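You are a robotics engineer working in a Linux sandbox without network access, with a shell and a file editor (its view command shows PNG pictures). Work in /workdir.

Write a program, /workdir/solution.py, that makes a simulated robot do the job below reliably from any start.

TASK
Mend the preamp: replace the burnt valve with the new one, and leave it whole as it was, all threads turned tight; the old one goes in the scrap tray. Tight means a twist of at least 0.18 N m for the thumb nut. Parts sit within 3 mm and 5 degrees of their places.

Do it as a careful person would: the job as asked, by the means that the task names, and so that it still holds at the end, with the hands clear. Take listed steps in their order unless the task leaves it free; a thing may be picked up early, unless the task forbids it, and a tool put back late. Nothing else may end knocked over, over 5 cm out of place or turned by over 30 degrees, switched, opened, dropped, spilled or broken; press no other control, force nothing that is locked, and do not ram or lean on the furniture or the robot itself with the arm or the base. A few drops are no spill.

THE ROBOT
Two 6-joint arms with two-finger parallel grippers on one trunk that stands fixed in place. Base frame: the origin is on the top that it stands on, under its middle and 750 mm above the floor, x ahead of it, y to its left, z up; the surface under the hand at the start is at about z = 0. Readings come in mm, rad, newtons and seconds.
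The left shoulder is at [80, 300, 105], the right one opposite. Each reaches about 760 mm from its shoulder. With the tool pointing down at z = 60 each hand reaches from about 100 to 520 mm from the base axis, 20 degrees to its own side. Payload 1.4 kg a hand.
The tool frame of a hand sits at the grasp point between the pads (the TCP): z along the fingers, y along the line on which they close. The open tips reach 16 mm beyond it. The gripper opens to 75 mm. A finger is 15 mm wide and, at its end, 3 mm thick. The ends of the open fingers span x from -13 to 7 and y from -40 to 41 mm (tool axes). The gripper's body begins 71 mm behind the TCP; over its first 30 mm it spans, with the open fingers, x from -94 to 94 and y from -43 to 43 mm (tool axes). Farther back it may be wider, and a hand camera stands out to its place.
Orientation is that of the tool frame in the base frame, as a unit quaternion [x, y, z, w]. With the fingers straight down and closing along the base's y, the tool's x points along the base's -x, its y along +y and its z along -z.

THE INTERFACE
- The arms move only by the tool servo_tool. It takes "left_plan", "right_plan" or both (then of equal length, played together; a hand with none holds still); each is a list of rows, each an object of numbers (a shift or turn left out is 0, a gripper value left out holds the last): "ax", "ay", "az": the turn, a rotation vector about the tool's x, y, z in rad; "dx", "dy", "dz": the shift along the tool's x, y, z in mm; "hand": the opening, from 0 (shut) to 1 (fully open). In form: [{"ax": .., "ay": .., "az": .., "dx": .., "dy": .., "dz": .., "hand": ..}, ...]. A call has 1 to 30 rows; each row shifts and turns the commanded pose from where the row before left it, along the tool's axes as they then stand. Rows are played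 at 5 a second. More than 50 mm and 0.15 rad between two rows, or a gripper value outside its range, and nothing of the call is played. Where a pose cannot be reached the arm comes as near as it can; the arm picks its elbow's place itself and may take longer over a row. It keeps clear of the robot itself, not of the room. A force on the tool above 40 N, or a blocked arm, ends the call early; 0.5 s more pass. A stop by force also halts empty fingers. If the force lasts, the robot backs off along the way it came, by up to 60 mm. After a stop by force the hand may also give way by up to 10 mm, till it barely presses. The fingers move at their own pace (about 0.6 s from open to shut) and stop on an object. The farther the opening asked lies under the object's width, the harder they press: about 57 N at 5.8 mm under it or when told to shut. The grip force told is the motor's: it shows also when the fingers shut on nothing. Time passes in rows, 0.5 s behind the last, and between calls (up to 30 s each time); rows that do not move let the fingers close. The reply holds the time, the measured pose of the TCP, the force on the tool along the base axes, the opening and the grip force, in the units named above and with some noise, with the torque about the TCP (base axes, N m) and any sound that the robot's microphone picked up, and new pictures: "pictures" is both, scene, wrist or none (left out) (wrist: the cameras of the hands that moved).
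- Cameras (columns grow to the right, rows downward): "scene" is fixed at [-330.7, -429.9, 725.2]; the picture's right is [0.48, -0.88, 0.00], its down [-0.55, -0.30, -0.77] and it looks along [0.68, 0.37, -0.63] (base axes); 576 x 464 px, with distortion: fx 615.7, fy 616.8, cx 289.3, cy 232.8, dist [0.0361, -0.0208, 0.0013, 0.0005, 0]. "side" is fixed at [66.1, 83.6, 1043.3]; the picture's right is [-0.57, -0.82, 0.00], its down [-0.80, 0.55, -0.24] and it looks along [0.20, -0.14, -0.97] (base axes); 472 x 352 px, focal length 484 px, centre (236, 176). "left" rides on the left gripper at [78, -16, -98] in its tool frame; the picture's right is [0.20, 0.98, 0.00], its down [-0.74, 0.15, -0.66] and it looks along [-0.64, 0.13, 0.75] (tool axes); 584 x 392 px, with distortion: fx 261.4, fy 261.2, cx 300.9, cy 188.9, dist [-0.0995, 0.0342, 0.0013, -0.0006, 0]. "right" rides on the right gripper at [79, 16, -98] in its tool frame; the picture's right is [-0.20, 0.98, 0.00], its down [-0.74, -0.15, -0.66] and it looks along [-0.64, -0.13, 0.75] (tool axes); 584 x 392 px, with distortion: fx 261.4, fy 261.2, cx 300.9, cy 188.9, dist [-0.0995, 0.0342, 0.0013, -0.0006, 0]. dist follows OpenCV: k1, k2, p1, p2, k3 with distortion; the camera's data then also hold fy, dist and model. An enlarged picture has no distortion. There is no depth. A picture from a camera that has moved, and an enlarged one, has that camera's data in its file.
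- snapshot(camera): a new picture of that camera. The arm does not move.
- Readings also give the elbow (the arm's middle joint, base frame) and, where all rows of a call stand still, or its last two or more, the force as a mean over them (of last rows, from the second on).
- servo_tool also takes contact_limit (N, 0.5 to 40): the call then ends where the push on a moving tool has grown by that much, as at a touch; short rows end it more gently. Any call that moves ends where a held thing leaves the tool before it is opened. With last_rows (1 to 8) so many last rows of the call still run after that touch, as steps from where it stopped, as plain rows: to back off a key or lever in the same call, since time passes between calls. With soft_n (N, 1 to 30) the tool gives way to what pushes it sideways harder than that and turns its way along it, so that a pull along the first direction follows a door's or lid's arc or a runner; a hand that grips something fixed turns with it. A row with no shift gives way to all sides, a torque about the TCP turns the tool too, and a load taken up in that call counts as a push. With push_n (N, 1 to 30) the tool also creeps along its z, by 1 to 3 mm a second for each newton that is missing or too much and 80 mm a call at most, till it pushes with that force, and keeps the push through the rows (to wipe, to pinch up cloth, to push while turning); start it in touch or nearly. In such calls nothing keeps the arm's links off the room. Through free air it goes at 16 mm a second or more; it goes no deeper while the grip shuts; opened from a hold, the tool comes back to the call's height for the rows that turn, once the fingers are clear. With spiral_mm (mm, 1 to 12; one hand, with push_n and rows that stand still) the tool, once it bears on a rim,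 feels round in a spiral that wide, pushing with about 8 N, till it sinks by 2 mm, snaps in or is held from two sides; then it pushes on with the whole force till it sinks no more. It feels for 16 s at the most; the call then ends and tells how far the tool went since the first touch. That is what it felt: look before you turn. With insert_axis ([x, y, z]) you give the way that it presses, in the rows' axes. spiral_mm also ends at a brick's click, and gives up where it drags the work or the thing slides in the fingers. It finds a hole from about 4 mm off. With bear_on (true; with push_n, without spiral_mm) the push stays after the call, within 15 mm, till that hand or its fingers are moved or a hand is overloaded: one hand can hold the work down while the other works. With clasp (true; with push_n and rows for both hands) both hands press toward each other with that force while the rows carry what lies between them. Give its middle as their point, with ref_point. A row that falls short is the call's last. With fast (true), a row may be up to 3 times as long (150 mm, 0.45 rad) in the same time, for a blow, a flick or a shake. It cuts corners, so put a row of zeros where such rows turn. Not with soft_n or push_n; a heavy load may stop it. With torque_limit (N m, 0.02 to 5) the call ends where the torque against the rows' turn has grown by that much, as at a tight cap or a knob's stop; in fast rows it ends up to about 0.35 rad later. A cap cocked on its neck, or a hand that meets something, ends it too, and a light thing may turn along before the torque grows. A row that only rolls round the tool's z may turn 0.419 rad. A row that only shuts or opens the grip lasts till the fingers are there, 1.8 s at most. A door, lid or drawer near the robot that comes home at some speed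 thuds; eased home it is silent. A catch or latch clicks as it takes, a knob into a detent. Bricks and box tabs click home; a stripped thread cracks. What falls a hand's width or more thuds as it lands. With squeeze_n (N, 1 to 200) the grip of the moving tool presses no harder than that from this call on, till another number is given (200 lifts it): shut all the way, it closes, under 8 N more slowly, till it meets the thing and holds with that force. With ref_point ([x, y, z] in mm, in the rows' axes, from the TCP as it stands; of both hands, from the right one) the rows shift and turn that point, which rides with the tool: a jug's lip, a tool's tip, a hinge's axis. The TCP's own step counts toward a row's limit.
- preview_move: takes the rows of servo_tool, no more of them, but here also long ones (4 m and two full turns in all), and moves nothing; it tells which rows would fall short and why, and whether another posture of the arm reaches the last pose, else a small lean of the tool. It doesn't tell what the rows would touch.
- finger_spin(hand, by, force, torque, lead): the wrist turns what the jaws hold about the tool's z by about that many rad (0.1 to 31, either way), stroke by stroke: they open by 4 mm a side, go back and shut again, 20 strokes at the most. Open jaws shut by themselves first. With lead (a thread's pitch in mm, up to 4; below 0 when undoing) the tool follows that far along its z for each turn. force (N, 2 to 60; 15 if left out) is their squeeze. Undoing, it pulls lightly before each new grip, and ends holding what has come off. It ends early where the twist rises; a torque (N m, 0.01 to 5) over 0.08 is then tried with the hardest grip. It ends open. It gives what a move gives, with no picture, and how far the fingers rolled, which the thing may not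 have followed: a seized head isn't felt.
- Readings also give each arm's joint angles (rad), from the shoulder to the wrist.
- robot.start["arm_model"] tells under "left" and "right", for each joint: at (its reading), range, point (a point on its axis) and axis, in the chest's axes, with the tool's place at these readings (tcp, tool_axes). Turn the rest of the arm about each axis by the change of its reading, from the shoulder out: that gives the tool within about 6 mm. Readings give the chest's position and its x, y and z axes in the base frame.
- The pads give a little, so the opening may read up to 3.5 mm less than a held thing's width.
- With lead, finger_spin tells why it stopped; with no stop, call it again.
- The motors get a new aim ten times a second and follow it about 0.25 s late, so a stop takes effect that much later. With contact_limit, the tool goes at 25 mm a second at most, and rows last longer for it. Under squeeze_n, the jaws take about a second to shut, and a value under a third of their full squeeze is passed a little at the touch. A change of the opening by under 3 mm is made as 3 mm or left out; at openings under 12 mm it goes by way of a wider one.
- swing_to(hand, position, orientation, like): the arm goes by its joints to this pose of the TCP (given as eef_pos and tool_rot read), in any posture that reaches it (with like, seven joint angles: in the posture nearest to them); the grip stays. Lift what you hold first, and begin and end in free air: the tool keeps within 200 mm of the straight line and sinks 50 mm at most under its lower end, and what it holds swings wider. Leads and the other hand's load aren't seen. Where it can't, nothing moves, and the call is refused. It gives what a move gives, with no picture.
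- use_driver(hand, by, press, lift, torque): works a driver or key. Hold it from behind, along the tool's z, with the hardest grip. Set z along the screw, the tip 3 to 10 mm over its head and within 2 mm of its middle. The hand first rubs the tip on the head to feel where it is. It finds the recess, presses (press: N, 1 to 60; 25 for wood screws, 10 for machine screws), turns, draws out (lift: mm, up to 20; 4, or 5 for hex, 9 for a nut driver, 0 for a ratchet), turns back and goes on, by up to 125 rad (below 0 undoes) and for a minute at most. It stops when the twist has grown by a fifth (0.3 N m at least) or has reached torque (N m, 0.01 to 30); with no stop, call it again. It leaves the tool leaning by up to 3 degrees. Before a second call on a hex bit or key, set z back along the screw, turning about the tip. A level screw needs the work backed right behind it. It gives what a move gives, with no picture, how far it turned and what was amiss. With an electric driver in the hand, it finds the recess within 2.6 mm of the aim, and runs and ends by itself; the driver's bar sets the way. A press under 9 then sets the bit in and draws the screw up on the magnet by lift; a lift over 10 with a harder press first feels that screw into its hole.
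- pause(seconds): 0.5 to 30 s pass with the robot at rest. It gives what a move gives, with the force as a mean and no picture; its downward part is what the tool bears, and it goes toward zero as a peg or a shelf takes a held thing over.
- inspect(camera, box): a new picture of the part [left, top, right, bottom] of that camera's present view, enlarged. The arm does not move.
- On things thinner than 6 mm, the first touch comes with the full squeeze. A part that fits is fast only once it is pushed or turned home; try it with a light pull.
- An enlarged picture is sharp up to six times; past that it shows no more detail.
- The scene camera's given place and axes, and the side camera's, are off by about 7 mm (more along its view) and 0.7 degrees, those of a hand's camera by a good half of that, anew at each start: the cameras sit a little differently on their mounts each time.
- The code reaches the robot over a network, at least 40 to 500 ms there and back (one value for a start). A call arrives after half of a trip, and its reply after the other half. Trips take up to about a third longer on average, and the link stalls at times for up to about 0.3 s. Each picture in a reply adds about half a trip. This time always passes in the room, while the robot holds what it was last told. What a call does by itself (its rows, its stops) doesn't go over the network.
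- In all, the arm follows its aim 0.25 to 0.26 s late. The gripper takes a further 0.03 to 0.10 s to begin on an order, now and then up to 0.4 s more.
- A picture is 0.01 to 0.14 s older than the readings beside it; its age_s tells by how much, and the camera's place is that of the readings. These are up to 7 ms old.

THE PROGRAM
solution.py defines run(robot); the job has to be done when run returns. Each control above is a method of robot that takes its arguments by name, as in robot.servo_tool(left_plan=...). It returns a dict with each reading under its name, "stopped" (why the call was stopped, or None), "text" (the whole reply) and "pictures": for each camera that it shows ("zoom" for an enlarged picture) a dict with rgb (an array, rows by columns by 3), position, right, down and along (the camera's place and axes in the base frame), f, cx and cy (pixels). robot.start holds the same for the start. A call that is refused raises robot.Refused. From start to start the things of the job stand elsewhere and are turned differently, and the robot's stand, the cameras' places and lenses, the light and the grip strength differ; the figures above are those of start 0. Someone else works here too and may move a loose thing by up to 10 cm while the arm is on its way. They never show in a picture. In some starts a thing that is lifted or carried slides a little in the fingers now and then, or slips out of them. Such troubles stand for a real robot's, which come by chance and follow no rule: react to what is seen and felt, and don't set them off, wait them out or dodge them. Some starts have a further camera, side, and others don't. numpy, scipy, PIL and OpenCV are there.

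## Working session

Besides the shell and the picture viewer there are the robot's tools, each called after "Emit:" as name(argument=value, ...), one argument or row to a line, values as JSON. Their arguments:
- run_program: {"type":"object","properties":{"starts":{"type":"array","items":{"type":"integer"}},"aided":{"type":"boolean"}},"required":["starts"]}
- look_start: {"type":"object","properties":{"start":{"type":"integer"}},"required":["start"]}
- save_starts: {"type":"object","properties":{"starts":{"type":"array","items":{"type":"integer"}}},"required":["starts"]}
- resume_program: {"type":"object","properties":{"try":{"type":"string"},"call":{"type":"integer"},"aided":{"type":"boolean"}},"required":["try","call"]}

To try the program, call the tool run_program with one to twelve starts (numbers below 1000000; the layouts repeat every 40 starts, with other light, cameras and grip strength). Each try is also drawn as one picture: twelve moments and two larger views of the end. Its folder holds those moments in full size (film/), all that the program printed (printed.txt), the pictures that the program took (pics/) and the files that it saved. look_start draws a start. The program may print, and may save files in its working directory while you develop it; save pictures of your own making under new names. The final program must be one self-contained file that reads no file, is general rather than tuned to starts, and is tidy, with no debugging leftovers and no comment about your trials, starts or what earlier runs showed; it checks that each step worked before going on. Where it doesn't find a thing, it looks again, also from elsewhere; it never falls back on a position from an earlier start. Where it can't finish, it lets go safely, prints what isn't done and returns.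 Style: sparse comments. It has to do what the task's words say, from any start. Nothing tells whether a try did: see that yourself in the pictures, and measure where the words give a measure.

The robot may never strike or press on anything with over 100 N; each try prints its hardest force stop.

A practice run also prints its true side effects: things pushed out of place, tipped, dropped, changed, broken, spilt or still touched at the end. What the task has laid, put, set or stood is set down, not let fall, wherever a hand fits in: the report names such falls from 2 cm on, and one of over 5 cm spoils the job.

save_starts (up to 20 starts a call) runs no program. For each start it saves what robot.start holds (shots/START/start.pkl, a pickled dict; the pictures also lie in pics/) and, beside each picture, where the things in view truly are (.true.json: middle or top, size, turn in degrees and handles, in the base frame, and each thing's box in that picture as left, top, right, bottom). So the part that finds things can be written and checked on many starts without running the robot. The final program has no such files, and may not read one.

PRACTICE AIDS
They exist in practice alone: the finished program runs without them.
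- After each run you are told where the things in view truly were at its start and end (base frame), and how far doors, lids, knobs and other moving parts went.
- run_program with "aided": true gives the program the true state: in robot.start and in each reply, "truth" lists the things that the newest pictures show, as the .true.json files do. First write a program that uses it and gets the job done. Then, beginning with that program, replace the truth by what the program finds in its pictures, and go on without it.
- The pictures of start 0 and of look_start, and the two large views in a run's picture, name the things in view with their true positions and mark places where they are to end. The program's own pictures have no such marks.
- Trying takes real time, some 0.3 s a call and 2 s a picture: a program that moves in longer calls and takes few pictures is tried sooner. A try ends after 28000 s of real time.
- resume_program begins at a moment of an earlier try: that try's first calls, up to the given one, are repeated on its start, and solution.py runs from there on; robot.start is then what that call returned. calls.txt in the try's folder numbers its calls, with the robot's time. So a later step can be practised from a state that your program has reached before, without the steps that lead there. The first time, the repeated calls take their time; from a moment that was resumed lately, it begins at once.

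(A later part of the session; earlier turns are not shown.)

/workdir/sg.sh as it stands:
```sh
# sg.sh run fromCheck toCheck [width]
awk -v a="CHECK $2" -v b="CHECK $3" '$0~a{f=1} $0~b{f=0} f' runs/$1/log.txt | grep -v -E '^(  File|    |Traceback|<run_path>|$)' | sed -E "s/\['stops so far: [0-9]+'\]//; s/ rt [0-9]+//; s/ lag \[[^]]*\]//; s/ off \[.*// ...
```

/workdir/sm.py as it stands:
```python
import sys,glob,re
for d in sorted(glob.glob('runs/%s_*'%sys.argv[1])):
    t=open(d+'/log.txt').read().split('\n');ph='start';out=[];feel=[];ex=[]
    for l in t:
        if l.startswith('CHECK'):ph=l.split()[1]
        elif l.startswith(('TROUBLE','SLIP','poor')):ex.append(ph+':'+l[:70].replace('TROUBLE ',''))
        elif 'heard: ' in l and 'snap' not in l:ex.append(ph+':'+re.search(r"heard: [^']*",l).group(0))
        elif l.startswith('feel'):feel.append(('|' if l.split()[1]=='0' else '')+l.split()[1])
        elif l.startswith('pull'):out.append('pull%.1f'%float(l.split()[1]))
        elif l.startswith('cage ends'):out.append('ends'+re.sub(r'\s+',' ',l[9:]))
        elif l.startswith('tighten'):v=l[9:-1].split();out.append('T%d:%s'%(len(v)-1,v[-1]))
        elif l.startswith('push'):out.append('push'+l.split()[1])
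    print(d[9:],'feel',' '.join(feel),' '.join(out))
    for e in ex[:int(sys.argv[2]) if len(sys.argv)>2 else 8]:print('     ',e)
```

```bash
cd /workdir && cat src/a1.py src/dbg.py src/e7.py
```

```text
# ---------------------------------------------------------------- the arms

# A finger's outline in the tool frame, with the jaws shut; the left hand is the mirror image.
FINGERS = np.array([
    [[5.6, -23.7, -69.9], [7.0, -22.2, -49.8], [7.3, -6.7, -13.2], [7.2, -2.1, 13.0],
     [6.5, 0.1, 14.7], [-5.9, 0.5, 13.1], [-45.0, -1.5, -30.4]],
    [[6.3, 25.7, -62.1], [6.6, 25.5, -54.9], [6.6, 7.9, -12.9], [6.4, 3.2, 13.6],
     [6.0, 0.6, 16.5], [-8.6, 0.0, 10.3], [-45.0, 2.2, -30.3]]])
FINGER_EDGES = ((1, 2), (2, 3), (3, 5), (5, 6), (2, 6), (1, 6), (4, 7), (6, 8), (5, 7))
RAILS = np.array([[[6.6, -11.5, -64.6], [6.6, -5.5, -64.6]], [[-0.7, 6.0, -71.2], [-0.5, 24.0, -71.3]]])
MOUNTS = {'right': pose([78.6, 16.3, -98.3], rad([-29.51, -36.24, 96.81])),
          'left': pose([78.6, -16.3, -98.7], rad([-34.34, -27.98, 74.72]))}
OPEN = 75.0
TIP = 15.0
STICTION = rad([0.4, 0.8, 0.8, 0.5, 0.5, 0.6])
LAG = rad([0.28, 0.6, 0.62, 0.4, 0.38, 0.45])
STIFFNESS = np.array([80.0, 80, 80, 10, 10, 10])
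SHAKE = (1.5, -1.35, 1.2, -1.05, 0.95, -0.85, 0.75, -0.65, 0.55, -0.45, 0.3, 0)


class Trouble(Exception):
    pass


class Slipped(Trouble):
    pass


class Missing(Trouble):
    def __init__(self, thing):
        super().__init__(f'the {thing.name} is not to be seen')
        self.thing = thing


def hand_pose(p, yaw, lean=0.0, toward=None):
    """Fingers down at p, the camera looking along yaw; the fingers lean toward that bearing."""
    toward = yaw if toward is None else toward
    return pose(p, lean * np.array([np.sin(toward), -np.cos(toward), 0])) @ pose(turn=Z * yaw) @ pose(turn=Y * np.pi)


def blend(A, B, share):
    out = A @ pose(turn=turn_of(inv(A) @ B) * share)
    out[:3, 3] = A[:3, 3] + (B[:3, 3] - A[:3, 3]) * share
    return out


class Arm:
    def __init__(self, robot, side, readings):
        self.robot, self.side, self.readings = robot, side, readings
        model, chest = robot.start['arm_model'][side], np.array(robot.start['chest position'])
        self.used = [i for i, axis in enumerate(model['axis']) if norm(axis) > 0.5]
        self.zero = np.array(model['at'])[self.used]
        self.low, self.high = (np.array(model['range'])[self.used] + rad([1.2, -1.2])).T
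        self.pivots = np.array(model['point'])[self.used] + chest
        self.axes = unit(np.array(model['axis'])[self.used])
        self.home = frame(model['tool_axes'], np.array(model['tcp']) + chest)
        self.mirror = np.array([1, 1 if side == 'right' else -1, 1])
        self.mount, self.lens = MOUNTS[side], Picture(robot.start['pictures'][side])
        self.offset = np.zeros(6)
        self.aim, self.holds, self.sightings = self.q, 0.0, []

    def read(self, name):
        return np.array(self.readings[f'{self.side}_{name}'])

    q = property(lambda self: self.read('joint angles')[self.used])
    width = property(lambda self: float(self.read('width')))
    tool = property(lambda self: self.forward(self.q + self.offset))
    T = tool
    camera = property(lambda self: self.tool @ self.mount)

    def chain(self, q):
        T, points, axes = np.eye(4), [], []
        for point, axis, angle in zip(self.pivots, self.axes, q - self.zero):
            points.append(apply(T, point))
            axes.append(T[:3, :3] @ axis)
            T = T @ pose(point, axis * angle) @ pose(-point)
        return T @ self.home, np.array(points), np.array(axes)

    def forward(self, q):
        return self.chain(q)[0]

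    def solve(self, T, near=None, point=(0, 0, 0)):
        """Motor angles for the true pose T. At a joint's end the point keeps its place and the tool leans."""
        q = np.clip(self.aim if near is None else near, self.low, self.high)
        for _ in range(40):
            now, points, axes = self.chain(q + self.offset)
            p = apply(now, point)
            miss = np.r_[apply(T, point) - p, 25 * turn_of(T @ inv(now))]
            J = np.vstack([np.cross(axes, p - points).T, 25 * axes.T])
            free = np.ones(6, bool)
            for _ in range(3):
                step = np.linalg.solve((J * free).T @ (J * free) + 2 * np.eye(6), (J * free).T @ miss)
                free &= ~(((q <= self.low) & (step < 0)) | ((q >= self.high) & (step > 0)))
            before, q = q, np.clip(q + step * min(1, 0.35 / (np.abs(step).max() + 1e-12)), self.low, self.high)
            if np.abs(q - before).max() < 2e-5:
                break
        return q

    def shortfall(self, T):
        """How far the arm stays from T: degrees of lean, and as many again for each mm."""
        off = inv(T) @ self.forward(self.solve(T, self.zero) + self.offset)
        return np.degrees(norm(turn_of(off))) + norm(off[:3, 3])

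    def call(self, name, **options):
        reply = getattr(self.robot, name)(**options)
        self.readings.update({k: v for k, v in reply.items() if k.startswith(('left_', 'right_'))})
        return reply

    def play(self, aims, opening=None, **options):
        """Lead the motors' aim through these joint angles, after setting the jaws; returns the last reply."""
        rows = [] if opening is None else [{'hand': float(np.clip(opening / OPEN, 0, 1))}]
        T, pace = self.forward(self.aim), 3 if options.get('fast') else 1
        for q in aims:
            goal = self.forward(q)
            whole = inv(T) @ goal
            n = int(max(norm(whole[:3, 3]) / 48, norm(turn_of(whole)) / 0.146) / pace) + 1
            for after in [blend(T, goal, k / n) for k in range(1, n)] + [goal]:
                step, T = inv(T) @ after, after
                rows.append(dict(zip(('dx', 'dy', 'dz', 'ax', 'ay', 'az'),
                                     np.r_[step[:3, 3], turn_of(step)].tolist())))
            self.aim = q
        if opening:
            self.holds = 0.0
        for k in range(0, len(rows), 30):
            reply = self.call('servo_tool', **{f'{self.side}_plan': rows[k:k + 30]}, **options)
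            reply['cut'] = bool(reply['stopped']) or 'out of reach' in reply['text']
            if reply['cut']:
                self.aim = self.q
                break
        if self.holds and reply['stopped']:
            self.call('pause', seconds=1)
        if self.width < self.holds - 8:
            self.holds = 0.0
            raise Slipped('a thing slipped out of the fingers')
        if reply['cut'] and 'torque_limit' not in options:
            raise Trouble(f'the {self.side} arm is stopped on its way')
        return reply

    def route(self, poses, step=30.0, turn=0.13, point=(0, 0, 0), since=None):
        """Joint angles along straight lines through these true poses."""
        q, T, out = self.q, self.tool if since is None else since, []
        for goal in poses:
            whole = inv(T) @ goal
            n = int(max(norm(whole[:3, 3]) / step, norm(turn_of(whole)) / turn)) + 1
            for k in range(1, n + 1):
                q = self.solve(blend(T, goal, k / n), q, point)
                out.append(q)
            T = goal
        return out

    def led(self, path):
        """The aims that make the motors follow this path despite their friction."""
        out, before, lead = [], self.q, np.clip((self.aim - self.q) / LAG, -1, 1)
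        for q in path:
            lead = np.clip(lead + (q - before) / rad(0.1), -1, 1)
            out.append(np.clip(q + lead * LAG, self.low - rad(0.9), self.high + rad(0.9)))
            before = q
        return out

    def move(self, *poses, step=30.0, turn=0.13, point=(0, 0, 0), free=True, **options):
        """Follow the poses. In free air, what the joints miss is put down to their sag."""
        path = self.route(poses, step, turn, point)
        reply = self.play(self.led(path), **options)
        if free and not reply['cut']:
            self.aim = self.aim + 0.35 * np.clip(self.q - path[-1], -STICTION, STICTION)
        return reply

    def press(self, T, force):
        """Hold the pose, bear straight down with about this force and ease off again."""
        q = self.solve(T, self.q)
        tool, points, axes = self.chain(q + self.offset)
        push = -np.cross(axes, tool[:3, 3] - points)[:, 2] * force / 1000 / STIFFNESS
        shares = (0, 0.2, 0.4, 0.55, 0.7, 0.8, 0.9, 1, 1, 1, 1, 0.8, 0.6, 0.4, 0.2, 0.1)
        return self.play([np.clip(q + push * share, self.low, self.high) for share in shares])

    def settle(self, T, within=0.8, tries=4, point=(0, 0, 0)):
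        """Shake the joints down on to T; returns the distance that is left."""
        goal = self.solve(T, point=point)
        for k in range(tries):
            self.play([np.clip(goal + STICTION * a * (1, 1, -1, 1, 1, 1), self.low - rad(0.9),
                               self.high + rad(0.9)) for a in SHAKE])
            miss = norm(apply(self.tool, point) - apply(self.forward(goal + self.offset), point))
            if miss < within:
                break
            self.aim = self.aim + (0.9 if miss > 2 else 0.5) * (self.q - goal)
        return miss

    def grip(self, opening, squeeze=200):
        return self.play([], opening, squeeze_n=squeeze)

    def bearing(self, p):
        return np.arctan2(*(np.array(p) - self.pivots[0])[1::-1])

    def box(self, P, zoom):
        """The part of the picture, smaller by zoom, around a point in the camera's frame."""
        half = self.lens.size / zoom / 2
        centre = np.clip(self.lens.project(np.array(P)), half, self.lens.size - half)
        return np.r_[centre - half, centre + half]

    def fingers(self):
        return (FINGERS + np.array([-1, 1])[:, None, None] * Y * self.width / 2) * self.mirror

    def points(self, opening):
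        """Points all over the hand, in the tool frame."""
        parts = [Box((-94, -43, -101), (94, 43, -71), ANY).points(), Box((-50, -62, -75), (10, 62, -66), ANY).points()]
        for finger, side in zip(FINGERS, (-1, 1)):
            corners = np.vstack([finger, [[7, 0, -66], [-45, 0, -66]]]) + side * Y * opening / 2
            parts += [np.linspace(corners[i], corners[j], 7) for i, j in FINGER_EDGES]
        return np.vstack(parts) * self.mirror

    def picture(self, box=None):
        if box is None:
            reply = self.robot.snapshot(camera=self.side)
        else:
            reply = self.robot.inspect(camera=self.side, box=[int(v) for v in box])
        return Picture(next(iter(reply['pictures'].values())))

    def masked(self, pic, load=()):
        """Mark where the hand and its load hide the view."""
        parts = [np.array([[7, -62, -64], [7, 40, -64], [0, 62, -70], [25, 62, -100], [25, -62, -100]]) * self.mirror]
        for finger in self.fingers():
            y = finger[4, 1]
            parts += [np.vstack([finger[2:], [7, y, -13]]),
                      np.vstack([finger[[0, 1, 2, 6]], [7, y, -13], [7, y, -70], [-45, y, -70], [6, finger[0, 1], -72]])]
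        pic.hidden[:] = 0
        for points in parts + [apply(thing.at, thing.points) for thing in load]:
            pic.hide(apply(inv(self.mount), points))
        return pic

    def find_camera(self):
        """Measure how the camera sits on its mount from the outline of the open fingers."""
        parts = [line(a, b, a - 20 * Z, DARK, 1.2) for a, b in RAILS * self.mirror]
        for finger in self.fingers():
            parts += [line(a, b, finger.mean(0), DARK, 2.2) for a, b in zip(finger, finger[1:])]
        rows = np.vstack(parts)
        pic, stated = self.picture(), inv(MOUNTS[self.side])
        starts = []
        for depth in (-7, 0, 7):
            for T in shifted(pic, lambda eye: rows, pose(Z * depth) @ stated, 20, 2):
                starts.append(pose(apply(T, (0, 0, -25)) - apply(stated, (0, 0, -25))) @ stated)
        best = max((fit([pic], lambda eye: rows, stated, 12, 0.8, MOUNTS[self.side][:3, 3],
                        (10, 8, 6, 4, 3, 2, 2), T) for T in starts), key=lambda f: f.count)
        self.mount = inv(best.T)
        return best.share

    def calibrate(self, name, seen):
        """Find the joints' offsets that make all views of the things on the table agree."""
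        if any(name == known and np.abs(q - self.q).max() < 0.08 for known, q, _ in self.sightings[-1:]):
            return
        self.sightings = self.sightings[-13:] + [(name, self.q, self.mount @ seen)]

        def misses(degrees):
            out, before = [degrees / (1, 1, 1, 4, 4, 4)], {}
            for known, q, S in self.sightings:
                tool = self.forward(q + rad(degrees))
                yaw = yaw_of(tool @ S)
                p = tool[:3, 3] - apply(pose(turn=Z * yaw), inv(S)[:3, 3])
                out.append(np.r_[(tool @ S)[:2, 2] / rad(0.8), p[2] / 2])
                if known in before:
                    out.append(np.r_[(p - before[known][0])[:2] / 2.5, wrap(yaw - before[known][1], np.pi / 2) / rad(0.6)])
                before[known] = p, yaw
            return np.concatenate(out)

        rough = least_squares(misses, np.degrees(self.offset), loss='soft_l1', max_nfev=8).x
        self.offset = rad(least_squares(misses, rough, loss='cauchy', f_scale=2, max_nfev=6).x)

    def level(self, seen, height=0.0):
        """Correct the joints' offsets by a thing that stands upright; returns where it stands."""
        loose = np.array([1.0, 1.0, 1.0, 2.0, 1.5, 1.0])
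        for _ in range(3):
            T, points, axes = self.chain(self.q + self.offset)
            thing = T @ self.mount @ seen
            miss = np.r_[np.cross(thing[:3, 2], Z)[:2], height - thing[2, 3]]
            J = np.vstack([axes[:, :2].T, np.cross(axes, thing[:3, 3] - points)[:, 2]]) * loose
            self.offset = self.offset + loose * (np.linalg.pinv(J) @ miss)
        return self.camera @ seen


# ---- development only
import pickle,time,os,json
np.set_printoptions(precision=2,suppress=True,linewidth=220)
T00=time.time()
def log(*a):
    with open('log.txt','a') as f: print(*a,file=f)
_call=Arm.call
NCALL=[0]
def _dcall(self,name,**kw):
    r=_call(self,name,**kw);NCALL[0]+=1
    extra=[l for l in r['text'].split('\n') if not l.startswith(('left_','right_','t:','chest','left joints','right joints','stops so far'))]
    o=' '.join(f"{k[:5]}={len(v) if k.endswith('plan') else v}" for k,v in kw.items() if v is not False)
    if self.side+'_width' in r: log(' ',NCALL[0],o,'t',r['t'],'rt %d'%(time.time()-T00),self.tool[:3,3].round(1),'F',self.read('contact_force'),'T',self.read('ft_torque'),'w',self.width,self.read('finger_force'),'lag',np.degrees(self.aim-self.q).round(1),r['stopped'] or '',extra or '')
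    if self.side+'_width' in r:
        with open('calls.jsonl','a') as f: f.write(json.dumps(dict(n=NCALL[0],side=self.side,q=self.q.tolist(),aim=self.aim.tolist(),F=self.read('contact_force').tolist(),T=self.read('ft_torque').tolist(),cut=bool(r['stopped'])))+'\n')
    return r
Arm.call=_dcall
_pic=Arm.picture
TAG=[''];NPIC=[0]
def _dpic(self,box=None):
    p=_pic(self,box);NCALL[0]+=1
    d={k:v for k,v in p.__dict__.items()}
    d['rgb']=cv2.imencode('.png',p.rgb.astype(np.uint8))[1];d['hidden']=cv2.imencode('.png',p.hidden)[1]
    p.index=NPIC[0];NPIC[0]+=1
    with open('pics.pkl','ab') as f: pickle.dump(dict(tag=TAG[0],pic=d,side=self.side,q=self.q,offset=self.offset.copy(),mount=self.mount,tool=self.tool,width=self.width,call=NCALL[0]),f)
    return p
Arm.picture=_dpic
def note(pic,name,T,outline=None):
    with open('fits.pkl','ab') as f: pickle.dump((pic.index,name,(T,outline(inv(T)[:3,3]) if outline else None),cv2.imencode('.png',pic.hidden)[1]),f)
def tru(arm,names=('thumb nut','valve cage','valve','burnt valve','preamp','valve holder','scrap tray'),camera='scene'):
    r=arm.robot.snapshot(camera=camera);NCALL[0]+=1
    log('  TRUTH',[(t['name'],t['centre'],t['yaw'],t['tilt']) for t in r.get('truth',[]) if t['name'] in names])
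class _P(pickle.Pickler):
    def persistent_id(self,o):
        if o is self.robot: return 'robot'
        if isinstance(o,type) and globals().get(o.__name__) is o: return o.__name__
class _U(pickle.Unpickler):
    def persistent_load(self,k): return self.robot if k=='robot' else globals()[k]
def _flat(o,seen):
    if type(o).__name__ in ('Job','Arm','Picture','Thing','Box','Cylinder','Placed','Ring','Lathe') :
        if id(o) in seen: return ('@ref',id(o))
        seen[id(o)]=1
        return ('@obj',id(o),type(o).__name__,{k:_flat(v,seen) for k,v in o.__dict__.items() if k!='robot'})
    if isinstance(o,list): return [_flat(v,seen) for v in o]
    if isinstance(o,dict): return {k:_flat(v,seen) for k,v in o.items() if k not in('pictures','truth')}
    return o
def _unflat(o,seen,robot):
    if isinstance(o,tuple) and o and isinstance(o[0],str) and o[0]=='@ref': return seen[o[1]]
    if isinstance(o,tuple) and o and isinstance(o[0],str) and o[0]=='@obj':
        x=object.__new__(globals()[o[2]]);seen[o[1]]=x;x.robot=robot
        x.__dict__.update({k:_unflat(v,seen,robot) for k,v in o[3].items()});return x
    if isinstance(o,list): return [_unflat(v,seen,robot) for v in o]
    if isinstance(o,dict): return {k:_unflat(v,seen,robot) for k,v in o.items()}
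    return o
def checkpoint(job,name):
    TAG[0]=name;log('CHECK',name,'call',NCALL[0])
    pickle.dump((_flat(job,{}),NCALL[0]),open(f'ck_{name}.pkl','wb'))
def restore(robot,path):
    o,NCALL[0]=pickle.load(open(path,'rb'));job=_unflat(o,{},robot)
    job.right.readings=job.left.readings
    return job
def guarded(f):
    def run(robot):
        try: f(robot)
        except Exception as e:
            import traceback;log(traceback.format_exc());print('EXC',repr(e)[:150])
    return run
@guarded
def run(robot):
    job=Job(robot);R,L=job.right,job.left
    job.survey();checkpoint(job,'nut0')
    job.attempt(R,job.remove_nut,0);checkpoint(job,'nut1')
    job.attempt(R,job.remove_nut,1);checkpoint(job,'cage')
    job.attempt(R,job.remove_cage);checkpoint(job,'open')
    job.attempt(R,job.scrap_old);checkpoint(job,'laid')
    job.attempt(L,job.plug_in);checkpoint(job,'plugged')
    job.attempt(R,job.refit_cage);checkpoint(job,'caged')
    job.attempt(R,job.refit_nut,1);checkpoint(job,'tight1')
    job.attempt(R,job.refit_nut,0);checkpoint(job,'tight0')
    job.withdraw(R)
```

```bash
cd /workdir && cat src/v1.py
```

```text
import cv2
import numpy as np
from scipy.ndimage import gaussian_filter1d
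from scipy.optimize import least_squares
from scipy.spatial.transform import Rotation

rad = np.radians
X, Y, Z = np.eye(3)


# ---------------------------------------------------------------- poses

def pose(p=(0, 0, 0), turn=(0, 0, 0)):
    T = np.eye(4)
    T[:3, :3] = cv2.Rodrigues(np.array(turn, float))[0]
    T[:3, 3] = p
    return T


def inv(T):
    out = np.eye(4)
    out[:3, :3] = T[:3, :3].T
    out[:3, 3] = -T[:3, :3].T @ T[:3, 3]
    return out


def apply(T, P):
    return np.asarray(P, float) @ T[:3, :3].T + T[:3, 3]


def turn_of(T):
    return Rotation.from_matrix(T[:3, :3]).as_rotvec()


def yaw_of(T):
    return np.arctan2(T[1, 0], T[0, 0])


def wrap(a, period=2 * np.pi):
    return (a + period / 2) % period - period / 2


def unit(v):
    return v / np.maximum(np.linalg.norm(v, axis=-1, keepdims=True), 1e-9)


def norm(v):
    return float(np.linalg.norm(v))


def frame(axes, p):
    T = np.eye(4)
    T[:3, :3] = Rotation.from_matrix(np.column_stack(axes)).as_matrix()
    T[:3, 3] = p
    return T


# ---------------------------------------------------------------- pictures

class Picture:
    def __init__(self, data):
        self.rgb = data['rgb'].astype(np.float32)
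        self.size = np.array(self.rgb.shape[1::-1])
        self.f = np.array([data['f'], data.get('fy', data['f'])])
        self.c = np.array([data['cx'], data['cy']]) - 0.5
        self.dist = np.array(data.get('dist', np.zeros(5)), float)
        self.stated = frame([data['right'], data['down'], data['along']], data['position'])
        self.hidden = np.zeros(self.rgb.shape[:2], np.uint8)

    def project(self, P):
        z = np.maximum(P[..., 2], 1.0)
        x, y = np.clip(P[..., 0] / z, -3, 3), np.clip(P[..., 1] / z, -3, 3)
        k1, k2, p1, p2 = self.dist[:4]
        r = x * x + y * y
        k = 1 + k1 * r + k2 * r * r
        u = x * k + 2 * p1 * x * y + p2 * (r + 2 * x * x)
        v = y * k + p1 * (r + 2 * y * y) + 2 * p2 * x * y
        return np.stack([u, v], -1) * self.f + self.c

    def rays(self, uv):
        K = np.array([[self.f[0], 0, self.c[0]], [0, self.f[1], self.c[1]], [0, 0, 1]])
        xy = cv2.undistortPoints(np.array(uv, float).reshape(-1, 1, 2), K, self.dist).reshape(-1, 2)
        return np.column_stack([xy, np.ones(len(xy))])

    def shows(self, uv, border=2):
        inside = ((uv >= border) & (uv <= self.size - 1 - border)).all(-1)
        ij = np.clip(np.rint(uv), 0, self.size - 1).astype(int)
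        return inside & (self.hidden[ij[..., 1], ij[..., 0]] == 0)

    def sample(self, uv, image=None):
        image = self.rgb if image is None else image
        flat = uv.reshape(-1, 2).astype(np.float32)
        padded = np.pad(flat, ((0, -len(flat) % 256 or 256), (0, 0))).reshape(-1, 256, 2)
        out = cv2.remap(image, padded, None, cv2.INTER_LINEAR, borderMode=cv2.BORDER_REPLICATE)
        return out.reshape(-1, *image.shape[2:])[:len(flat)].reshape(*uv.shape[:-1], *image.shape[2:])

    def hide(self, P, margin=3):
        hull = cv2.convexHull(np.rint(self.project(P)).astype(np.int32))
        cv2.fillConvexPoly(self.hidden, hull, 1)
        cv2.polylines(self.hidden, [hull], True, 1, 2 * margin)


# ---------------------------------------------------------------- outlines
# An outline is an array with a row for each edge point: the point, the edge's direction,
# a point on its inner side, and the colour by which that side exceeds the other (zero: any).

ANY = (0, 0, 0)
DARK = (-0.4, -0.4, -0.2)
LIGHT = (0.7, 0.2, 0.1)
BRASS = (0.6, 0, -1.0)
WOOD = (0.9, 0.1, -0.6)
RED = (0.9, -0.9, 0)


def edge(P, D, inner, colour):
    return np.hstack(np.broadcast_arrays(P, D, np.array(inner, float), np.array(colour, float)))


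def line(a, b, inner, colour, step=4.0, n=None):
    a, b = np.array(a, float), np.array(b, float)
    n = n or max(2, int(norm(b - a) / step))
    return edge(a + (b - a) * ((np.arange(n) + 0.5) / n)[:, None], unit(b - a), inner, colour)


class Box:
    def __init__(self, low, high, colour, r=0.0, creases=True, foot=True):
        self.low, self.high = np.array(low, float), np.array(high, float)
        self.colour, self.r, self.creases, self.foot = colour, r, creases, foot

    def outline(self, eye):
        mid, half = (self.low + self.high) / 2, (self.high - self.low) / 2 - self.r
        parts = []
        for k in range(3):
            i, j = (k + 1) % 3, (k + 2) % 3
            for si, sj in ((1, 1), (1, -1), (-1, 1), (-1, -1)):
                ni, nj, along = si * np.eye(3)[i], sj * np.eye(3)[j], np.eye(3)[k]
                if not self.foot and (ni + nj)[2] < 0:
                    continue
                core = mid + ni * half[i] + nj * half[j]
                a, b = (eye - core) @ ni, (eye - core) @ nj
                if (a > self.r) != (b > self.r):
                    side = unit(ni * abs(b) + nj * abs(a))
                    core, colour = core + self.r * side, self.colour
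                elif a > self.r and self.creases and min(a, b) > 0.12 * max(a, b):
                    core, colour = core + self.r * unit(ni + nj), ANY
                else:
                    continue
                reach = along * (half[k] - 1)
                parts.append(line(core - reach, core + reach, mid, colour))
        return np.vstack(parts) if parts else np.zeros((0, 12))

    def span(self, P, V):
        V = np.where(np.abs(V) < 1e-9, 1e-9, V)
        a, b = (self.low + 0.2 - P) / V, (self.high - 0.2 - P) / V
        return np.minimum(a, b).max(-1), np.maximum(a, b).min(-1)

    def gap(self, P):
        out = np.maximum(self.low - P, P - self.high)
        return np.linalg.norm(np.maximum(out, 0), axis=-1) + np.minimum(out.max(-1), 0)

    def points(self):
        sides = [np.linspace(a, b, int((b - a) / 30) + 2) for a, b in zip(self.low, self.high)]
        return np.stack(np.meshgrid(*sides), -1).reshape(-1, 3)


class Cylinder:
    def __init__(self, x, y, r, z0, z1, colour, top=True, foot=True, sides=True):
        self.at, self.r, self.z0, self.z1 = np.array([x, y, 0.0]), r, z0, z1
        self.colour, self.top, self.foot, self.sides = colour, top, foot, sides

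    def outline(self, eye):
        to_eye = (eye - self.at)[:2]
        facing = np.arctan2(to_eye[1], to_eye[0])
        limb = np.arccos(min(1.0, self.r / max(norm(to_eye), 1e-6)))
        mid = self.at + Z * (self.z0 + self.z1) / 2
        a = np.linspace(-np.pi, np.pi, max(12, int(self.r * 3)), endpoint=False)
        out = np.column_stack([np.cos(a), np.sin(a), 0 * a])
        ring, tangent = self.at + self.r * out, np.cross(Z, out)
        near = np.abs(wrap(a - facing)) < limb
        parts = [np.zeros((0, 12))]
        for z, wanted, seen in ((self.z1, self.top, eye[2] > self.z1), (self.z0, self.foot, eye[2] < self.z0)):
            if wanted:
                rim = near != seen
                parts.append(edge(ring[rim] + Z * z, tangent[rim], mid, self.colour))
                if seen:
                    parts.append(edge(ring[near] + Z * z, tangent[near], mid, ANY))
        if self.sides and limb > 0.5:
            for b in (facing - limb, facing + limb):
                p = self.at + self.r * np.array([np.cos(b), np.sin(b), 0])
                parts.append(line(p + Z * self.z0, p + Z * self.z1, mid, self.colour, 2.5))
        return np.vstack(parts)

    def span(self, P, V):
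        p, v = (P - self.at)[..., :2], V[..., :2]
        a = np.maximum((v * v).sum(-1), 1e-12)
        b = (p * v).sum(-1) / a
        disc = b * b - ((p * p).sum(-1) - (self.r - 0.2) ** 2) / a
        root = np.sqrt(np.maximum(disc, 0))
        vz = np.where(np.abs(V[..., 2]) < 1e-9, 1e-9, V[..., 2])
        lo, hi = (self.z0 + 0.2 - P[..., 2]) / vz, (self.z1 - 0.2 - P[..., 2]) / vz
        return np.maximum(-b - root, np.minimum(lo, hi)), np.minimum(-b + root, np.maximum(lo, hi))

    def gap(self, P):
        out = np.stack([np.linalg.norm((P - self.at)[..., :2], axis=-1) - self.r,
                        np.maximum(self.z0 - P[..., 2], P[..., 2] - self.z1)], -1)
        return np.linalg.norm(np.maximum(out, 0), axis=-1) + np.minimum(out.max(-1), 0)

    def points(self):
        return np.array([self.at + (self.r * np.cos(a), self.r * np.sin(a), z)
                         for a in np.arange(12) * np.pi / 6 for z in (self.z0, self.z1)])


class Placed:
    def __init__(self, solid, T):
        self.solid, self.T, self.back = solid, T, inv(T)

    def outline(self, eye):
        rows = self.solid.outline(apply(self.back, eye))
        return np.hstack([apply(self.T, rows[:, :3]), rows[:, 3:6] @ self.back[:3, :3],
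                          apply(self.T, rows[:, 6:9]), rows[:, 9:]])

    def span(self, P, V):
        return self.solid.span(apply(self.back, P), V @ self.T[:3, :3])

    def gap(self, P):
        return self.solid.gap(apply(self.back, P))


def clearance(P, solids):
    return np.min([solid.gap(P).min(-1) for solid in solids], axis=0)


def blocked(P, eye, solids):
    V = eye - P
    out = np.zeros(P.shape[:-1], bool)
    for solid in solids:
        enter, leave = solid.span(P, V)
        out |= (enter < leave) & (leave > 0.004) & (enter < 1)
    return out


def shape(solids, screens=()):
    """The outline of these solids as a function of the eye's place."""
    def outline(eye):
        parts = []
        for solid in solids:
            rows = solid.outline(eye)
            others = [s for s in list(solids) + list(screens) if s is not solid]
            parts.append(rows[~blocked(rows[:, :3], eye, others)])
        return np.vstack(parts)
    return outline


def drawn(pic, rows, T):
    """The pixels of an outline's points and its outward normals there."""
    P = apply(T, rows[:, :3])
    uv = pic.project(P)
    along = unit(pic.project(P + 0.5 * rows[:, 3:6] @ T[:3, :3].T) - uv)
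    normal = along[:, ::-1] * (1, -1)
    inward = pic.project(P + 0.5 * unit(apply(T, rows[:, 6:9]) - P)) - uv
    return uv, normal * -np.sign((inward * normal).sum(1) + 1e-12)[:, None]


def in_picture(pic, rows, T):
    uv, normal = drawn(pic, rows, T)
    keep = (apply(T, rows[:, :3])[:, 2] > 15) & pic.shows(uv)
    return rows[keep], uv[keep], normal[keep]


def response(slope, colour):
    signed = -(slope * colour).sum(-1)
    return np.where((colour != 0).any(-1), signed, np.linalg.norm(slope, axis=-1) * 0.58)


def seek_edges(pic, rows, uv, normal, reach):
    """For each edge point, how far along its normal the picture has that edge, and how clearly."""
    s = np.arange(-reach - 3, reach + 3.01, 0.5)
    across = normal[:, ::-1] * (1, -1)
    grid = uv[:, None] + normal[:, None] * s[:, None]
    profile = sum(pic.sample(grid + k * across[:, None]) for k in (-1.2, 0, 1.2)) / 3
    slope = 2 * gaussian_filter1d(profile, 1.6, axis=1, order=1)
    strength = response(slope, rows[:, None, 9:])
    peak = (strength >= np.roll(strength, 1, 1)) & (strength > np.roll(strength, -1, 1)) & (np.abs(s) <= reach)
    merit = np.where(peak, np.sqrt(np.maximum(strength, 0)) * np.exp(-0.6 * (s / reach) ** 2), 0)
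    k, i = np.clip(merit.argmax(1), 1, len(s) - 2), np.arange(len(uv))
    a, b, c = strength[i, k - 1], strength[i, k], strength[i, k + 1]
    offset = s[k] + 0.25 * np.clip((a - c) / np.minimum(a - 2 * b + c, -1e-6), -1, 1)
    return offset, np.where(merit[i, k] > 0, np.clip((b - 1.5) / 6, 0, 1), 0)


class Fit:
    def __init__(self, T, share, count, spread=None):
        self.T, self.share, self.count, self.spread = T, share, count, spread


def fit(pics, outline, T0, mm, deg, pivot=(0, 0, 0), reaches=(6, 4, 3, 2, 2), start=None):
    """Pose of a thing in the camera's frame. It is expected within mm and deg (about the pivot) of T0."""
    stiff = 1 / np.r_[np.broadcast_to(mm, 3), np.broadcast_to(rad(deg), 3)] ** 2
    base, back = T0 @ pose(pivot), pose(-np.array(pivot, float))
    place = lambda x: base @ pose(x[:3], x[3:]) @ back
    x = np.zeros(6)
    if start is not None:
        moved = inv(base) @ start @ inv(back)
        x = np.r_[moved[:3, 3], turn_of(moved)]
    steps = np.diag([0.05] * 3 + [5e-4] * 3)
    for reach in reaches:
        T = place(x)
        model = outline(inv(T)[:3, 3])
        J, miss, weight, slack = [], [], [], []
        for pic in pics:
            rows, uv, normal = in_picture(pic, model, T)
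            if len(rows):
                offset, clear = seek_edges(pic, rows, uv, normal, reach)
                J.append(np.column_stack([((pic.project(apply(place(x + d), rows[:, :3])) - uv) * normal).sum(1)
                                          / d.sum() for d in steps]))
                miss.append(offset)
                weight.append(clear)
                slack.append(np.maximum(1.0, 0.35 * pic.f[0] / apply(T, rows[:, :3])[:, 2]))
        if sum(map(len, miss)) < 8:
            return Fit(T, 0.0, 0)
        J, miss, weight = np.vstack(J), np.concatenate(miss), np.concatenate(weight)
        dx = np.zeros(6)
        for width in np.geomspace(reach, max(0.4, reach / 5), 6):
            w = weight / (1 + ((miss - J @ dx) / width) ** 2) ** 2
            H = J.T @ (J * w[:, None]) + np.diag(stiff)
            dx = np.linalg.solve(H, J.T @ (w * miss) - stiff * x)
        x = x + dx
    good = (weight > 0.15) & (np.abs(miss - J @ dx) < np.concatenate(slack))
    return Fit(place(x), good.mean(), int(good.sum()), np.sqrt(np.diag(np.linalg.inv(H))))


def shifted(pic, outline, T, reach, best=3):
    """Turns of the view, up to reach pixels, that lay the outline on the picture's edges."""
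    rows, uv, normal = in_picture(pic, outline(inv(T)[:3, 3]), T)
    if len(rows) < 8:
        return [T]
    pick = slice(None, None, len(rows) // 250 + 1)
    rows, uv, normal = rows[pick], uv[pick], normal[pick]
    soft = cv2.GaussianBlur(np.sqrt(pic.rgb), (0, 0), 1.6)
    s = np.arange(-reach, reach + 1, 2.0)
    grid = np.stack(np.meshgrid(s, s), -1)[:, :, None] + uv
    slope = pic.sample(grid + 1.5 * normal, soft) - pic.sample(grid - 1.5 * normal, soft)
    score = (np.clip(response(slope, rows[:, 9:]), -0.5, 1.2) * pic.shows(grid)).mean(-1).astype(np.float32)
    peaks = np.argwhere(score == cv2.dilate(score, np.ones((5, 5))))
    peaks = sorted(peaks, key=lambda ij: -score[tuple(ij)])[:best]
    centre = uv.mean(0)
    out = []
    for i, j in peaks:
        a, b = unit(pic.rays([centre, centre + (s[j], s[i])]))
        out.append(pose(turn=np.cross(a, b)) @ T)
    return out


def match(pic, outline, T0, mm, deg, reach=12, pivot=(0, 0, 0)):
    starts = shifted(pic, outline, T0, reach, 2 + reach // 20)
    return max((fit([pic], outline, T0, mm, deg, pivot, (8, 6, 4, 3, 2, 2), T) for T in starts),
               key=lambda f: f.count)


def search(pic, camera, outline, centre, span, turns, step=6.0, best=6):
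    """Likely poses of a thing that rests, turned in one of these ways, within span of centre."""
    soft = cv2.GaussianBlur(np.sqrt(pic.rgb), (0, 0), step / 2.2)
    view, found = inv(camera), []
    s = np.arange(-45, 45, step) + step / 2
    shifts = np.stack(np.meshgrid(s, s, 0), -1).reshape(-1, 3)
    tiles = np.arange(-(span // 90), span // 90 + 1) * 90.0
    for tile in np.stack(np.meshgrid(tiles, tiles, 0), -1).reshape(-1, 3):
        for turn in turns:
            T = pose(centre + tile) @ turn
            rows = outline(apply(inv(T), camera[:3, 3]))
            rows = rows[::len(rows) // 70 + 1]
            normal = drawn(pic, rows, view @ T)[1] * step * 0.7
            uv = pic.project(apply(view, apply(T, rows[:, :3]) + shifts[:, None]))
            slope = pic.sample(uv + normal, soft) - pic.sample(uv - normal, soft)
            clear = np.clip(response(slope, rows[:, 9:]) * np.where(rows[:, 9:].any(1), 1, 0.4), -1, 2)
            shown = pic.shows(uv)
            score = (clear * shown).sum(1) / (0.7 * shown.sum(1) + 0.3 * len(rows))
            found += [(score[k], pose(shifts[k]) @ T) for k in np.argsort(-score)[:8]]
    out = []
    for _, T in sorted(found, key=lambda f: -f[0]):
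        if len(out) < best and all(norm((T - U)[:3, 3]) > 2.5 * step or norm(turn_of(inv(T) @ U)) > 0.2 for U in out):
            out.append(T)
    return out
```

```bash
cd /workdir && python3 sm.py 016; sh sg.sh 016_start104 laid plugged 230
```

```text
start100 feel |0 |0 |0 2 |0 push25 ends [0.72 0.36] pull0.2 T6:0.47 pull0.3 T6:0.44
      open:heard: pop
      laid:poor 0.61 85
start101 feel |0 |0 2 3.5 5 |0 2 3.5 |0 2 3.5 |0 push25 ends [3.43 3.58] ends [0.66 0.53] pull0.3 T9:0.41 pull0.1 T5:0.38
      open:heard: pop
start102 feel |0 |0 |0 2 |0 2 push25 ends [0.22 0.59] pull0.2 T6:0.41 pull0.4 T6:0.38
      open:heard: pop
      plugged:poor 0.00 0
      tight1:poor 0.70 45
start103 feel |0 |0 |0 2 |0 2 push25 ends [0.14 0.1 ] pull-0.3 T4:0.53 pull0.5 T9:0.49
      open:heard: pop
start104 feel |0 |0 |0 |0 2 push36 ends [0.45 0.34] pull0.6 T3:0.33 pull0.6 T4:0.37
      open:heard: pop
      laid:Trouble('the left arm is stopped on its way')
start105 feel |0 |0 2 |0 2 |0 push25 ends [ 0.33 -0.22] pull0.2 T12:0.51 pull0.6 T3:0.36
      open:heard: pop
      laid:Trouble('the left arm is stopped on its way')
start106 feel |0 2 3.5 |0 |0 2 |0 2 3.5 push25 ends [0.79 0.63] pull0.4 T10:0.42 pull0.3 T4:0.43
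      open:heard: pop
      laid:Trouble('the left arm is stopped on its way')
start107 feel |0 |0 |0 2 |0 2 push25 ends [0.45 0.42] pull0.6 T8:0.46 pull0.5 T5:0.57
      open:heard: pop
start108 feel |0 |0 |0 |0 2 3.5 5 |0 2 push25 ends [-0.23 -0.05] pull0.3 T8:0.33 pull0.0 T3:0.36
      open:heard: pop
      open:poor 0.73 61
      tight1:poor 0.71 46
start109 feel |0 |0 |0 2 push25 ends [0.65 0.49] pull0.9 T5:0.34
      open:heard: pop
      tight1:heard: thud
      tight1:Slipped('a thing slipped out of the fingers')
      tight1:SLIP thumb nut [ 142.1  -132.29  124.79]
      tight1:Trouble('the right arm is stopped on its way')
      tight1:Trouble('there is no room for the right hand')
      tight1:Trouble('there is no room for the right hand')
      tight1:Trouble('there is no room for the right hand')
start5 feel |0 2 3.5 |0 |0 2 3.5 5 |0 2 3.5 5 |0 2 3.5 5 |0 2 3.5 5 |0 2 3.5 5 |0 2 push25 ends [0.34 0.51] pull0.7 T7:0.41 pull0.4 T6:0.42
      nut1:Trouble('the right arm is stopped on its way')
      open:heard: pop
      caged:Trouble('the thumb nut does not go in')
start8 feel |0 |0 |0 2 |0 2 push25 ends [0.25 0.4 ] pull0.5 T6:0.45 pull0.8 T4:0.38
      open:heard: pop
      tight1:poor 0.02 1
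      tight1:Missing('the thumb nut is not to be seen')
CHECK laid call 163
travel right [ 270. -345. 160.] height 132 gap 57
 164 right=6 t 339.0 [ 270.1 -343.7 161.7] F [ 0.2 -0.7 -0.3] T [ 0.02 -0.02 0.03] w 50.5 0.0 
travel left [241.01 191.54 120. ] height 140 gap 39
 165 left_=9 t 341.6 [240.2 191.2 119.6] F [ 0.5 -0.3 0.6] T [-0.02 -0.02 -0.02] w 75.0 0.1 
see valve holder left 39 0.81 94 [298.26 195.41 0. ] -63.21 tool in it [-20.83 -49.17 119.65]
measure new valve 40 0.85 47 [-0.12 -0.32 20.01] [-0.48 0.37 0. ]
stripe 6.4 off axis 17 0.1
choose [3.3 6.4 0.2 0.3 3.2 3.9 4.4 3.5 0.8 4.4 6.9 9.2 2. 1.4 5.9 4.8 4. 7. 2.7 6.6]
travel left [298.39 195.28 115. ] height 117 gap 31
 168 left_=9 t 345.5 [297.3 194.9 115.7] F [-0.1 -0.6 0.1] T [ 0. -0.04 0. ] w 48.1 0.0 
see valve holder left 41 0.82 76 [296.95 194.62 -0. ] -62.75 tool in it [ 0.44 -1.68 115.14]
 170 left_=1 t 346.9 [297. 195.3 115.2] F [ 1.1 -0.6 1.3] T [ 0.03 0.02 -0.03] w 48.1 0.0 
 171 left_=7 t 349.1 [297. 193.5 63. ] F [-0.1 -1.2 0.2] T [0.04 0. 0.04] w 48.1 0.2 
see valve holder left 42 0.82 93 [297.73 194.59 -0. ] -63.59 tool in it [ 2.03 0.55 62.52]
 173 left_=12 t 352.7 [298.1 194.8 64.8] F [-0.3 -0.7 0.6] T [-0.01 0.03 0.03] w 48.1 0.2 
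 174 left_=1 squee=35 t 354.8 [298.1 194.8 64.8] F [ 0.2 -0.8 0.5] T [-0.01 0. 0.02] w 27.2 29.6 
in hand new valve 43 10 0.94 44 [ 0.1 0.06 44.77] axis [-27.33 0.28]
 176 left_=12 t 358.4 [297.9 195.7 98.7] F [-0.7 -0.7 -0.4] T [-0.01 -0.01 0.02] w 27.2 29.6 
in hand new valve 44 10 0.98 46 [ 0.52 0.41 44.39] axis [-27.18 0.03]
vantage [250. 100. 194.91] -46.454491831787024 0.43213306615557084
travel left [250. 100. 194.91] height 147 gap 21
 178 left_=8 t 362.0 [251.1 100.3 192.7] F [-0.3 0.3 -1.7] T [ 0.01 0.01 -0.02] w 27.2 29.5 
scan ['0.69/203', '0.28/85', '0.34/104', '0.45/121', '0.57/163', '0.27/65']
seek preamp left 45 [ 238.9 -166.03 -0. ] -98.54400109428406
travel left [ 241.31 -152.76 135.89] height 206 gap 20
 180 left_=14 t 368.4 [ 248.5 -174.9 186.9] F [ 0.6 -3.1 8.1] T [0.15 0.01 0.09] w 27.4 29.2 
see preamp left 46 0.95 86 [ 256.19 -143.56 -0. ] -97.40 tool in it [ 43.76 5.68 165.6 ]
in hand new valve 47 40 0.43 21 [ 0.52 0.41 44.39] axis [-27.18 0.03]
 183 left_=3 t 370.9 [ 259.4 -177.6 166.7] F [-0.2 -6.8 1.9] T [-0.28 0.02 0.06] w 27.2 29.6 
 184 left_=19 t 375.4 [ 257.6 -176.9 165.2] F [-2. -5.7 10.7] T [-0.01 0.12 0.08] w 27.2 29.5 
see preamp left 48 0.97 86 [ 258.39 -142.39 -0. ] -97.61 tool in it [ 35.76 3.31 168.71]
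in hand new valve 49 40 0.46 22 [ 0.52 0.41 44.39] axis [-27.18 0.03]
align [60.18 6.58 56.67] [ 5.05 -14.17 -2.23]
 187 left_=20 t 381.3 [ 257.5 -179. 168.6] F [-2.9 -5.2 11.8] T [0.01 0.16 0.09] w 27.2 30.0 
 188 left_=12 t 384.4 [ 257.8 -178.6 168.3] F [-2.5 -3.7 9.3] T [-0.08 0.14 0.02] w 27.2 30.4 
 189 left_=13 t 388.3 [ 259.2 -188.4 178.4] F [ 0.4 -1. 1.4] T [ 0.03 0.03 -0.02] w 27.2 29.3 stopped in row 13 (left hand): the arm was blocked; the commanded pose is now the measured one ['stopped in row 13 (left hand): the arm 
 190 secon=1 t 390.0 [ 258.1 -181.6 173.2] F [-0.6 0. 0.8] T [-0.08 0.06 0.03] w 27.2 29.9 
TROUBLE Trouble('the left arm is stopped on its way')
 191 left_=1 t 391.0 [ 258.4 -181.1 172.4] F [ 0.7 -1.5 2. ] T [ 0. 0.08 -0.01] w 27.2 29.8 
 192 left_=4 t 392.5 [ 256. -173.2 187.6] F [-0.9 1.6 -1.3] T [-0.06 0.02 0.04] w 27.2 29.6 
in hand new valve 50 40 0.45 22 [ 0.52 0.41 44.39] axis [-27.18 0.03]
vantage [250. -60. 194.91] -42.16933236426196 0.4645273461022181
travel left [250. -60. 194.91] height 208 gap 21
 194 left_=8 t 396.1 [249.5 -48.8 188. ] F [ 1.3 -3.2 1.1] T [0.01 0.04 0.01] w 27.4 30.0 
scan ['0.88/199', '0.38/110', '0.51/120', '0.41/105', '0.74/166', '0.29/47']
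seek preamp left 51 [ 261.05 -142.39 -0. ] -97.45832531809589
travel left [ 263.21 -129.08 135.89] height 186 gap 14
 196 left_=9 t 401.2 [ 258.6 -119.5 126. ] F [ 0.5 -2.8 0.4] T [-0.02 0.04 0.03] w 27.2 29.9 
see preamp left 52 0.88 150 [ 258.5 -144.15 -0. ] -97.88 tool in it [-24.65 -3.41 124.74]
in hand new valve 53 40 0.44 22 [ 0.52 0.41 44.39] axis [-27.18 0.03]
 199 left_=1 t 403.3 [ 258.3 -120.8 128.2] F [-0.3 0.5 -1.9] T [ 0. 0. -0.01] w 27.2 29.3 
 200 left_=5 t 405.1 [ 256. -120. 108.1] F [ 0.8 -0.6 -0.3] T [-0.01 0. 0.01] w 27.2 30.1 
see preamp left 54 0.89 161 [ 257.42 -145.22 -0. ] -97.90 tool in it [-24.23 -4.75 108.78]
in hand new valve 55 40 0.59 30 [ 3.39 0.49 52.98] axis [-29.69 -0.93]
align [-18.85 -6.55 -12.58] [-1.42 5.68 0.1 ]
 203 left_=5 t 408.0 [ 260. -121.4 113. ] F [ 0.6 -1.1 0.6] T [ 0. -0.02 0. ] w 27.2 30.0 
 204 left_=12 t 411.1 [ 259.3 -124.5 115.8] F [ 0.6 -0.4 -0.4] T [ 0. 0.06 -0.01] w 27.2 30.7 
 205 left_=12 t 414.3 [ 258.5 -134.2 120.6] F [ 0.4 -0.9 1.1] T [ 0.01 0. -0.01] w 27.2 29.9 
 206 left_=12 t 417.4 [ 258.2 -133.8 121.7] F [0.7 1.1 0.1] T [0.02 0.01 0. ] w 27.2 30.1 
see preamp left 56 0.90 132 [ 258.9 -144.51 -0. ] -97.73 tool in it [-11.11 -2.07 121.08]
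in hand new valve 57 40 0.47 24 [ 3.39 0.49 52.98] axis [-29.69 -0.93]
align [-0.9 -2.64 -0.87] [-0.12 0.42 -0.4 ]
 209 left_=1 t 419.4 [ 261.1 -133.9 122.1] F [-1. 2. -2.9] T [ 0.02 0. -0.04] w 27.2 29.3 
 210 left_=12 t 422.6 [ 260.4 -134.5 123.7] F [-0.2 -0.6 -0.3] T [ 0. 0. -0.02] w 27.2 29.9 
 211 left_=12 t 425.7 [ 261.7 -134.6 123.9] F [ 0.3 -1.3 -0.4] T [0. 0.02 0.04] w 27.2 29.7 
 212 left_=12 t 428.9 [ 261.4 -134.1 122.1] F [ 1.1 -1.6 0.6] T [0. 0. 0.03] w 27.2 29.8 
see preamp left 58 0.91 127 [ 260.46 -143.77 -0. ] -97.55 tool in it [ -9.89 -0.45 121.97]
in hand new valve 59 40 0.53 27 [ 0. -1.44 55.23] axis [-31.55 -1.46]
align [ 2.08 0.55 -2.23] [-0.47 2.11 -0.2 ]
 215 left_=2 t 431.0 [ 259.6 -128.8 121.6] F [ 1.8 -3.5 0.7] T [ 0.03 -0.05 -0.02] w 27.2 29.8 
 216 left_=12 t 434.1 [ 260.9 -129.7 122.6] F [ 0.8 -1.8 0.3] T [-0.01 -0.01 -0.01] w 27.2 30.3 
 217 left_=12 t 437.2 [ 260.5 -129.2 125.7] F [-0.4 1.9 -0.7] T [ 0. -0.03 0.01] w 27.2 29.8 
 218 left_=12 t 440.4 [ 260.7 -129.6 125.8] F [-0.5 -0.2 -0.3] T [-0.02 0. -0.02] w 27.2 29.7 
see preamp left 60 0.90 126 [ 259.05 -144.62 0. ] -97.80 tool in it [-14.61 -0.43 126.59]
in hand new valve 61 40 0.51 26 [-1.72 -1.92 56.39] axis [-33.82 -1.79]
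align [-1.2 0.77 1.15] [-0.74 2.34 0.02]
 221 left_=1 t 442.5 [ 259.9 -127.7 122.1] F [-0.1 0.9 0. ] T [ 0.02 -0.02 -0.03] w 27.2 29.7 
 222 left_=12 t 445.7 [ 259.7 -128. 124.4] F [-0.5 -1. -0.5] T [ 0.03 -0.02 0.01] w 27.2 29.6 
 223 left_=12 t 448.8 [ 259.8 -130. 125.8] F [0.7 0.1 0.4] T [ 0.01 0. -0.01] w 27.2 29.7 
 224 left_=12 t 451.9 [ 259.2 -129.6 127. ] F [-0.5 1. -0.4] T [-0.01 0.01 0.03] w 27.2 30.5 
 225 left_=7 t 454.1 [ 259.1 -126.9 112.7] F [-0.1 -0.6 0.1] T [0.04 0.02 0.03] w 27.2 29.0 
feel 0 [-2.22 -0.49 -7.74]
 226 left_=3 t 455.5 [ 258.5 -128.4 108.6] F [-1. 1.1 0.5] T [-0.01 0.02 -0.01] w 27.2 30.3 
see preamp left 62 0.84 140 [ 258.9 -144.48 -0. ] -97.62 tool in it [-16.48 -2.68 108.38]
 228 left_=16 t 460.1 [ 257.2 -125. 105.2] F [ 1.6 -1.8 1.8] T [0.1 0.05 0.03] w 27.2 30.1 
see preamp left 63 0.83 145 [ 257.66 -144.47 -0. ] -97.84 tool in it [-18.75 -3.7 105.19]
 230 left_=16 t 464.5 [ 256.1 -126. 104.9] F [ 0.9 -1.4 2.7] T [0.08 0.06 0.02] w 27.2 29.8 
see preamp left 64 0.84 147 [ 256.7 -144.98 -0. ] -97.99 tool in it [-18.63 -3.14 105.2 ]
 232 left_=16 t 469.0 [ 256.7 -126.6 105.5] F [ 0.6 -1.4 2.7] T [0.06 0.05 0. ] w 27.2 29.8 
see preamp left 65 0.83 145 [ 256.84 -145.16 0. ] -97.97 tool in it [-18.17 -2.76 105.02]
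 234 left_=22 t 474.6 [ 256. -126.5 103.4] F [-0.8 0.1 2.3] T [-0.02 0. -0.01] w 27.4 30.1 
see preamp left 66 0.84 147 [ 256.44 -145.5 0. ] -97.98 tool in it [-18.07 -2.68 104.92]
in hand new valve 67 40 0.65 33 [-0.8 -1.81 55.36] axis [-33. -1.39]
push 36 [-16.8 -1.29 49.56] [-0.45 -0.49 0.26]
 237 left_=1 t 476.6 [ 257. -127.9 105.8] F [-0.6 1.3 0.5] T [-0.01 -0.01 -0.03] w 27.4 29.7 
 238 left_=1 squee=200 t 477.8 [ 256.9 -127.5 105.1] F [-0.9 -0.5 -0.4] T [-0.02 -0.01 0.03] w 40.3 0.1 
 239 left_=5 t 479.6 [ 257.2 -128.8 137.2] F [ 0.3 -0.7 -0.8] T [ 0.01 -0.03 -0.03] w 40.3 0.0 
see preamp left 68 0.90 131 [ 257.88 -145.29 0. ] -97.90 tool in it [-16.93 -2.91 135.84]
measure new valve 69 0.09 5 [-15.99 -0.42 50.49] [ 0. -0. 0.29]
```

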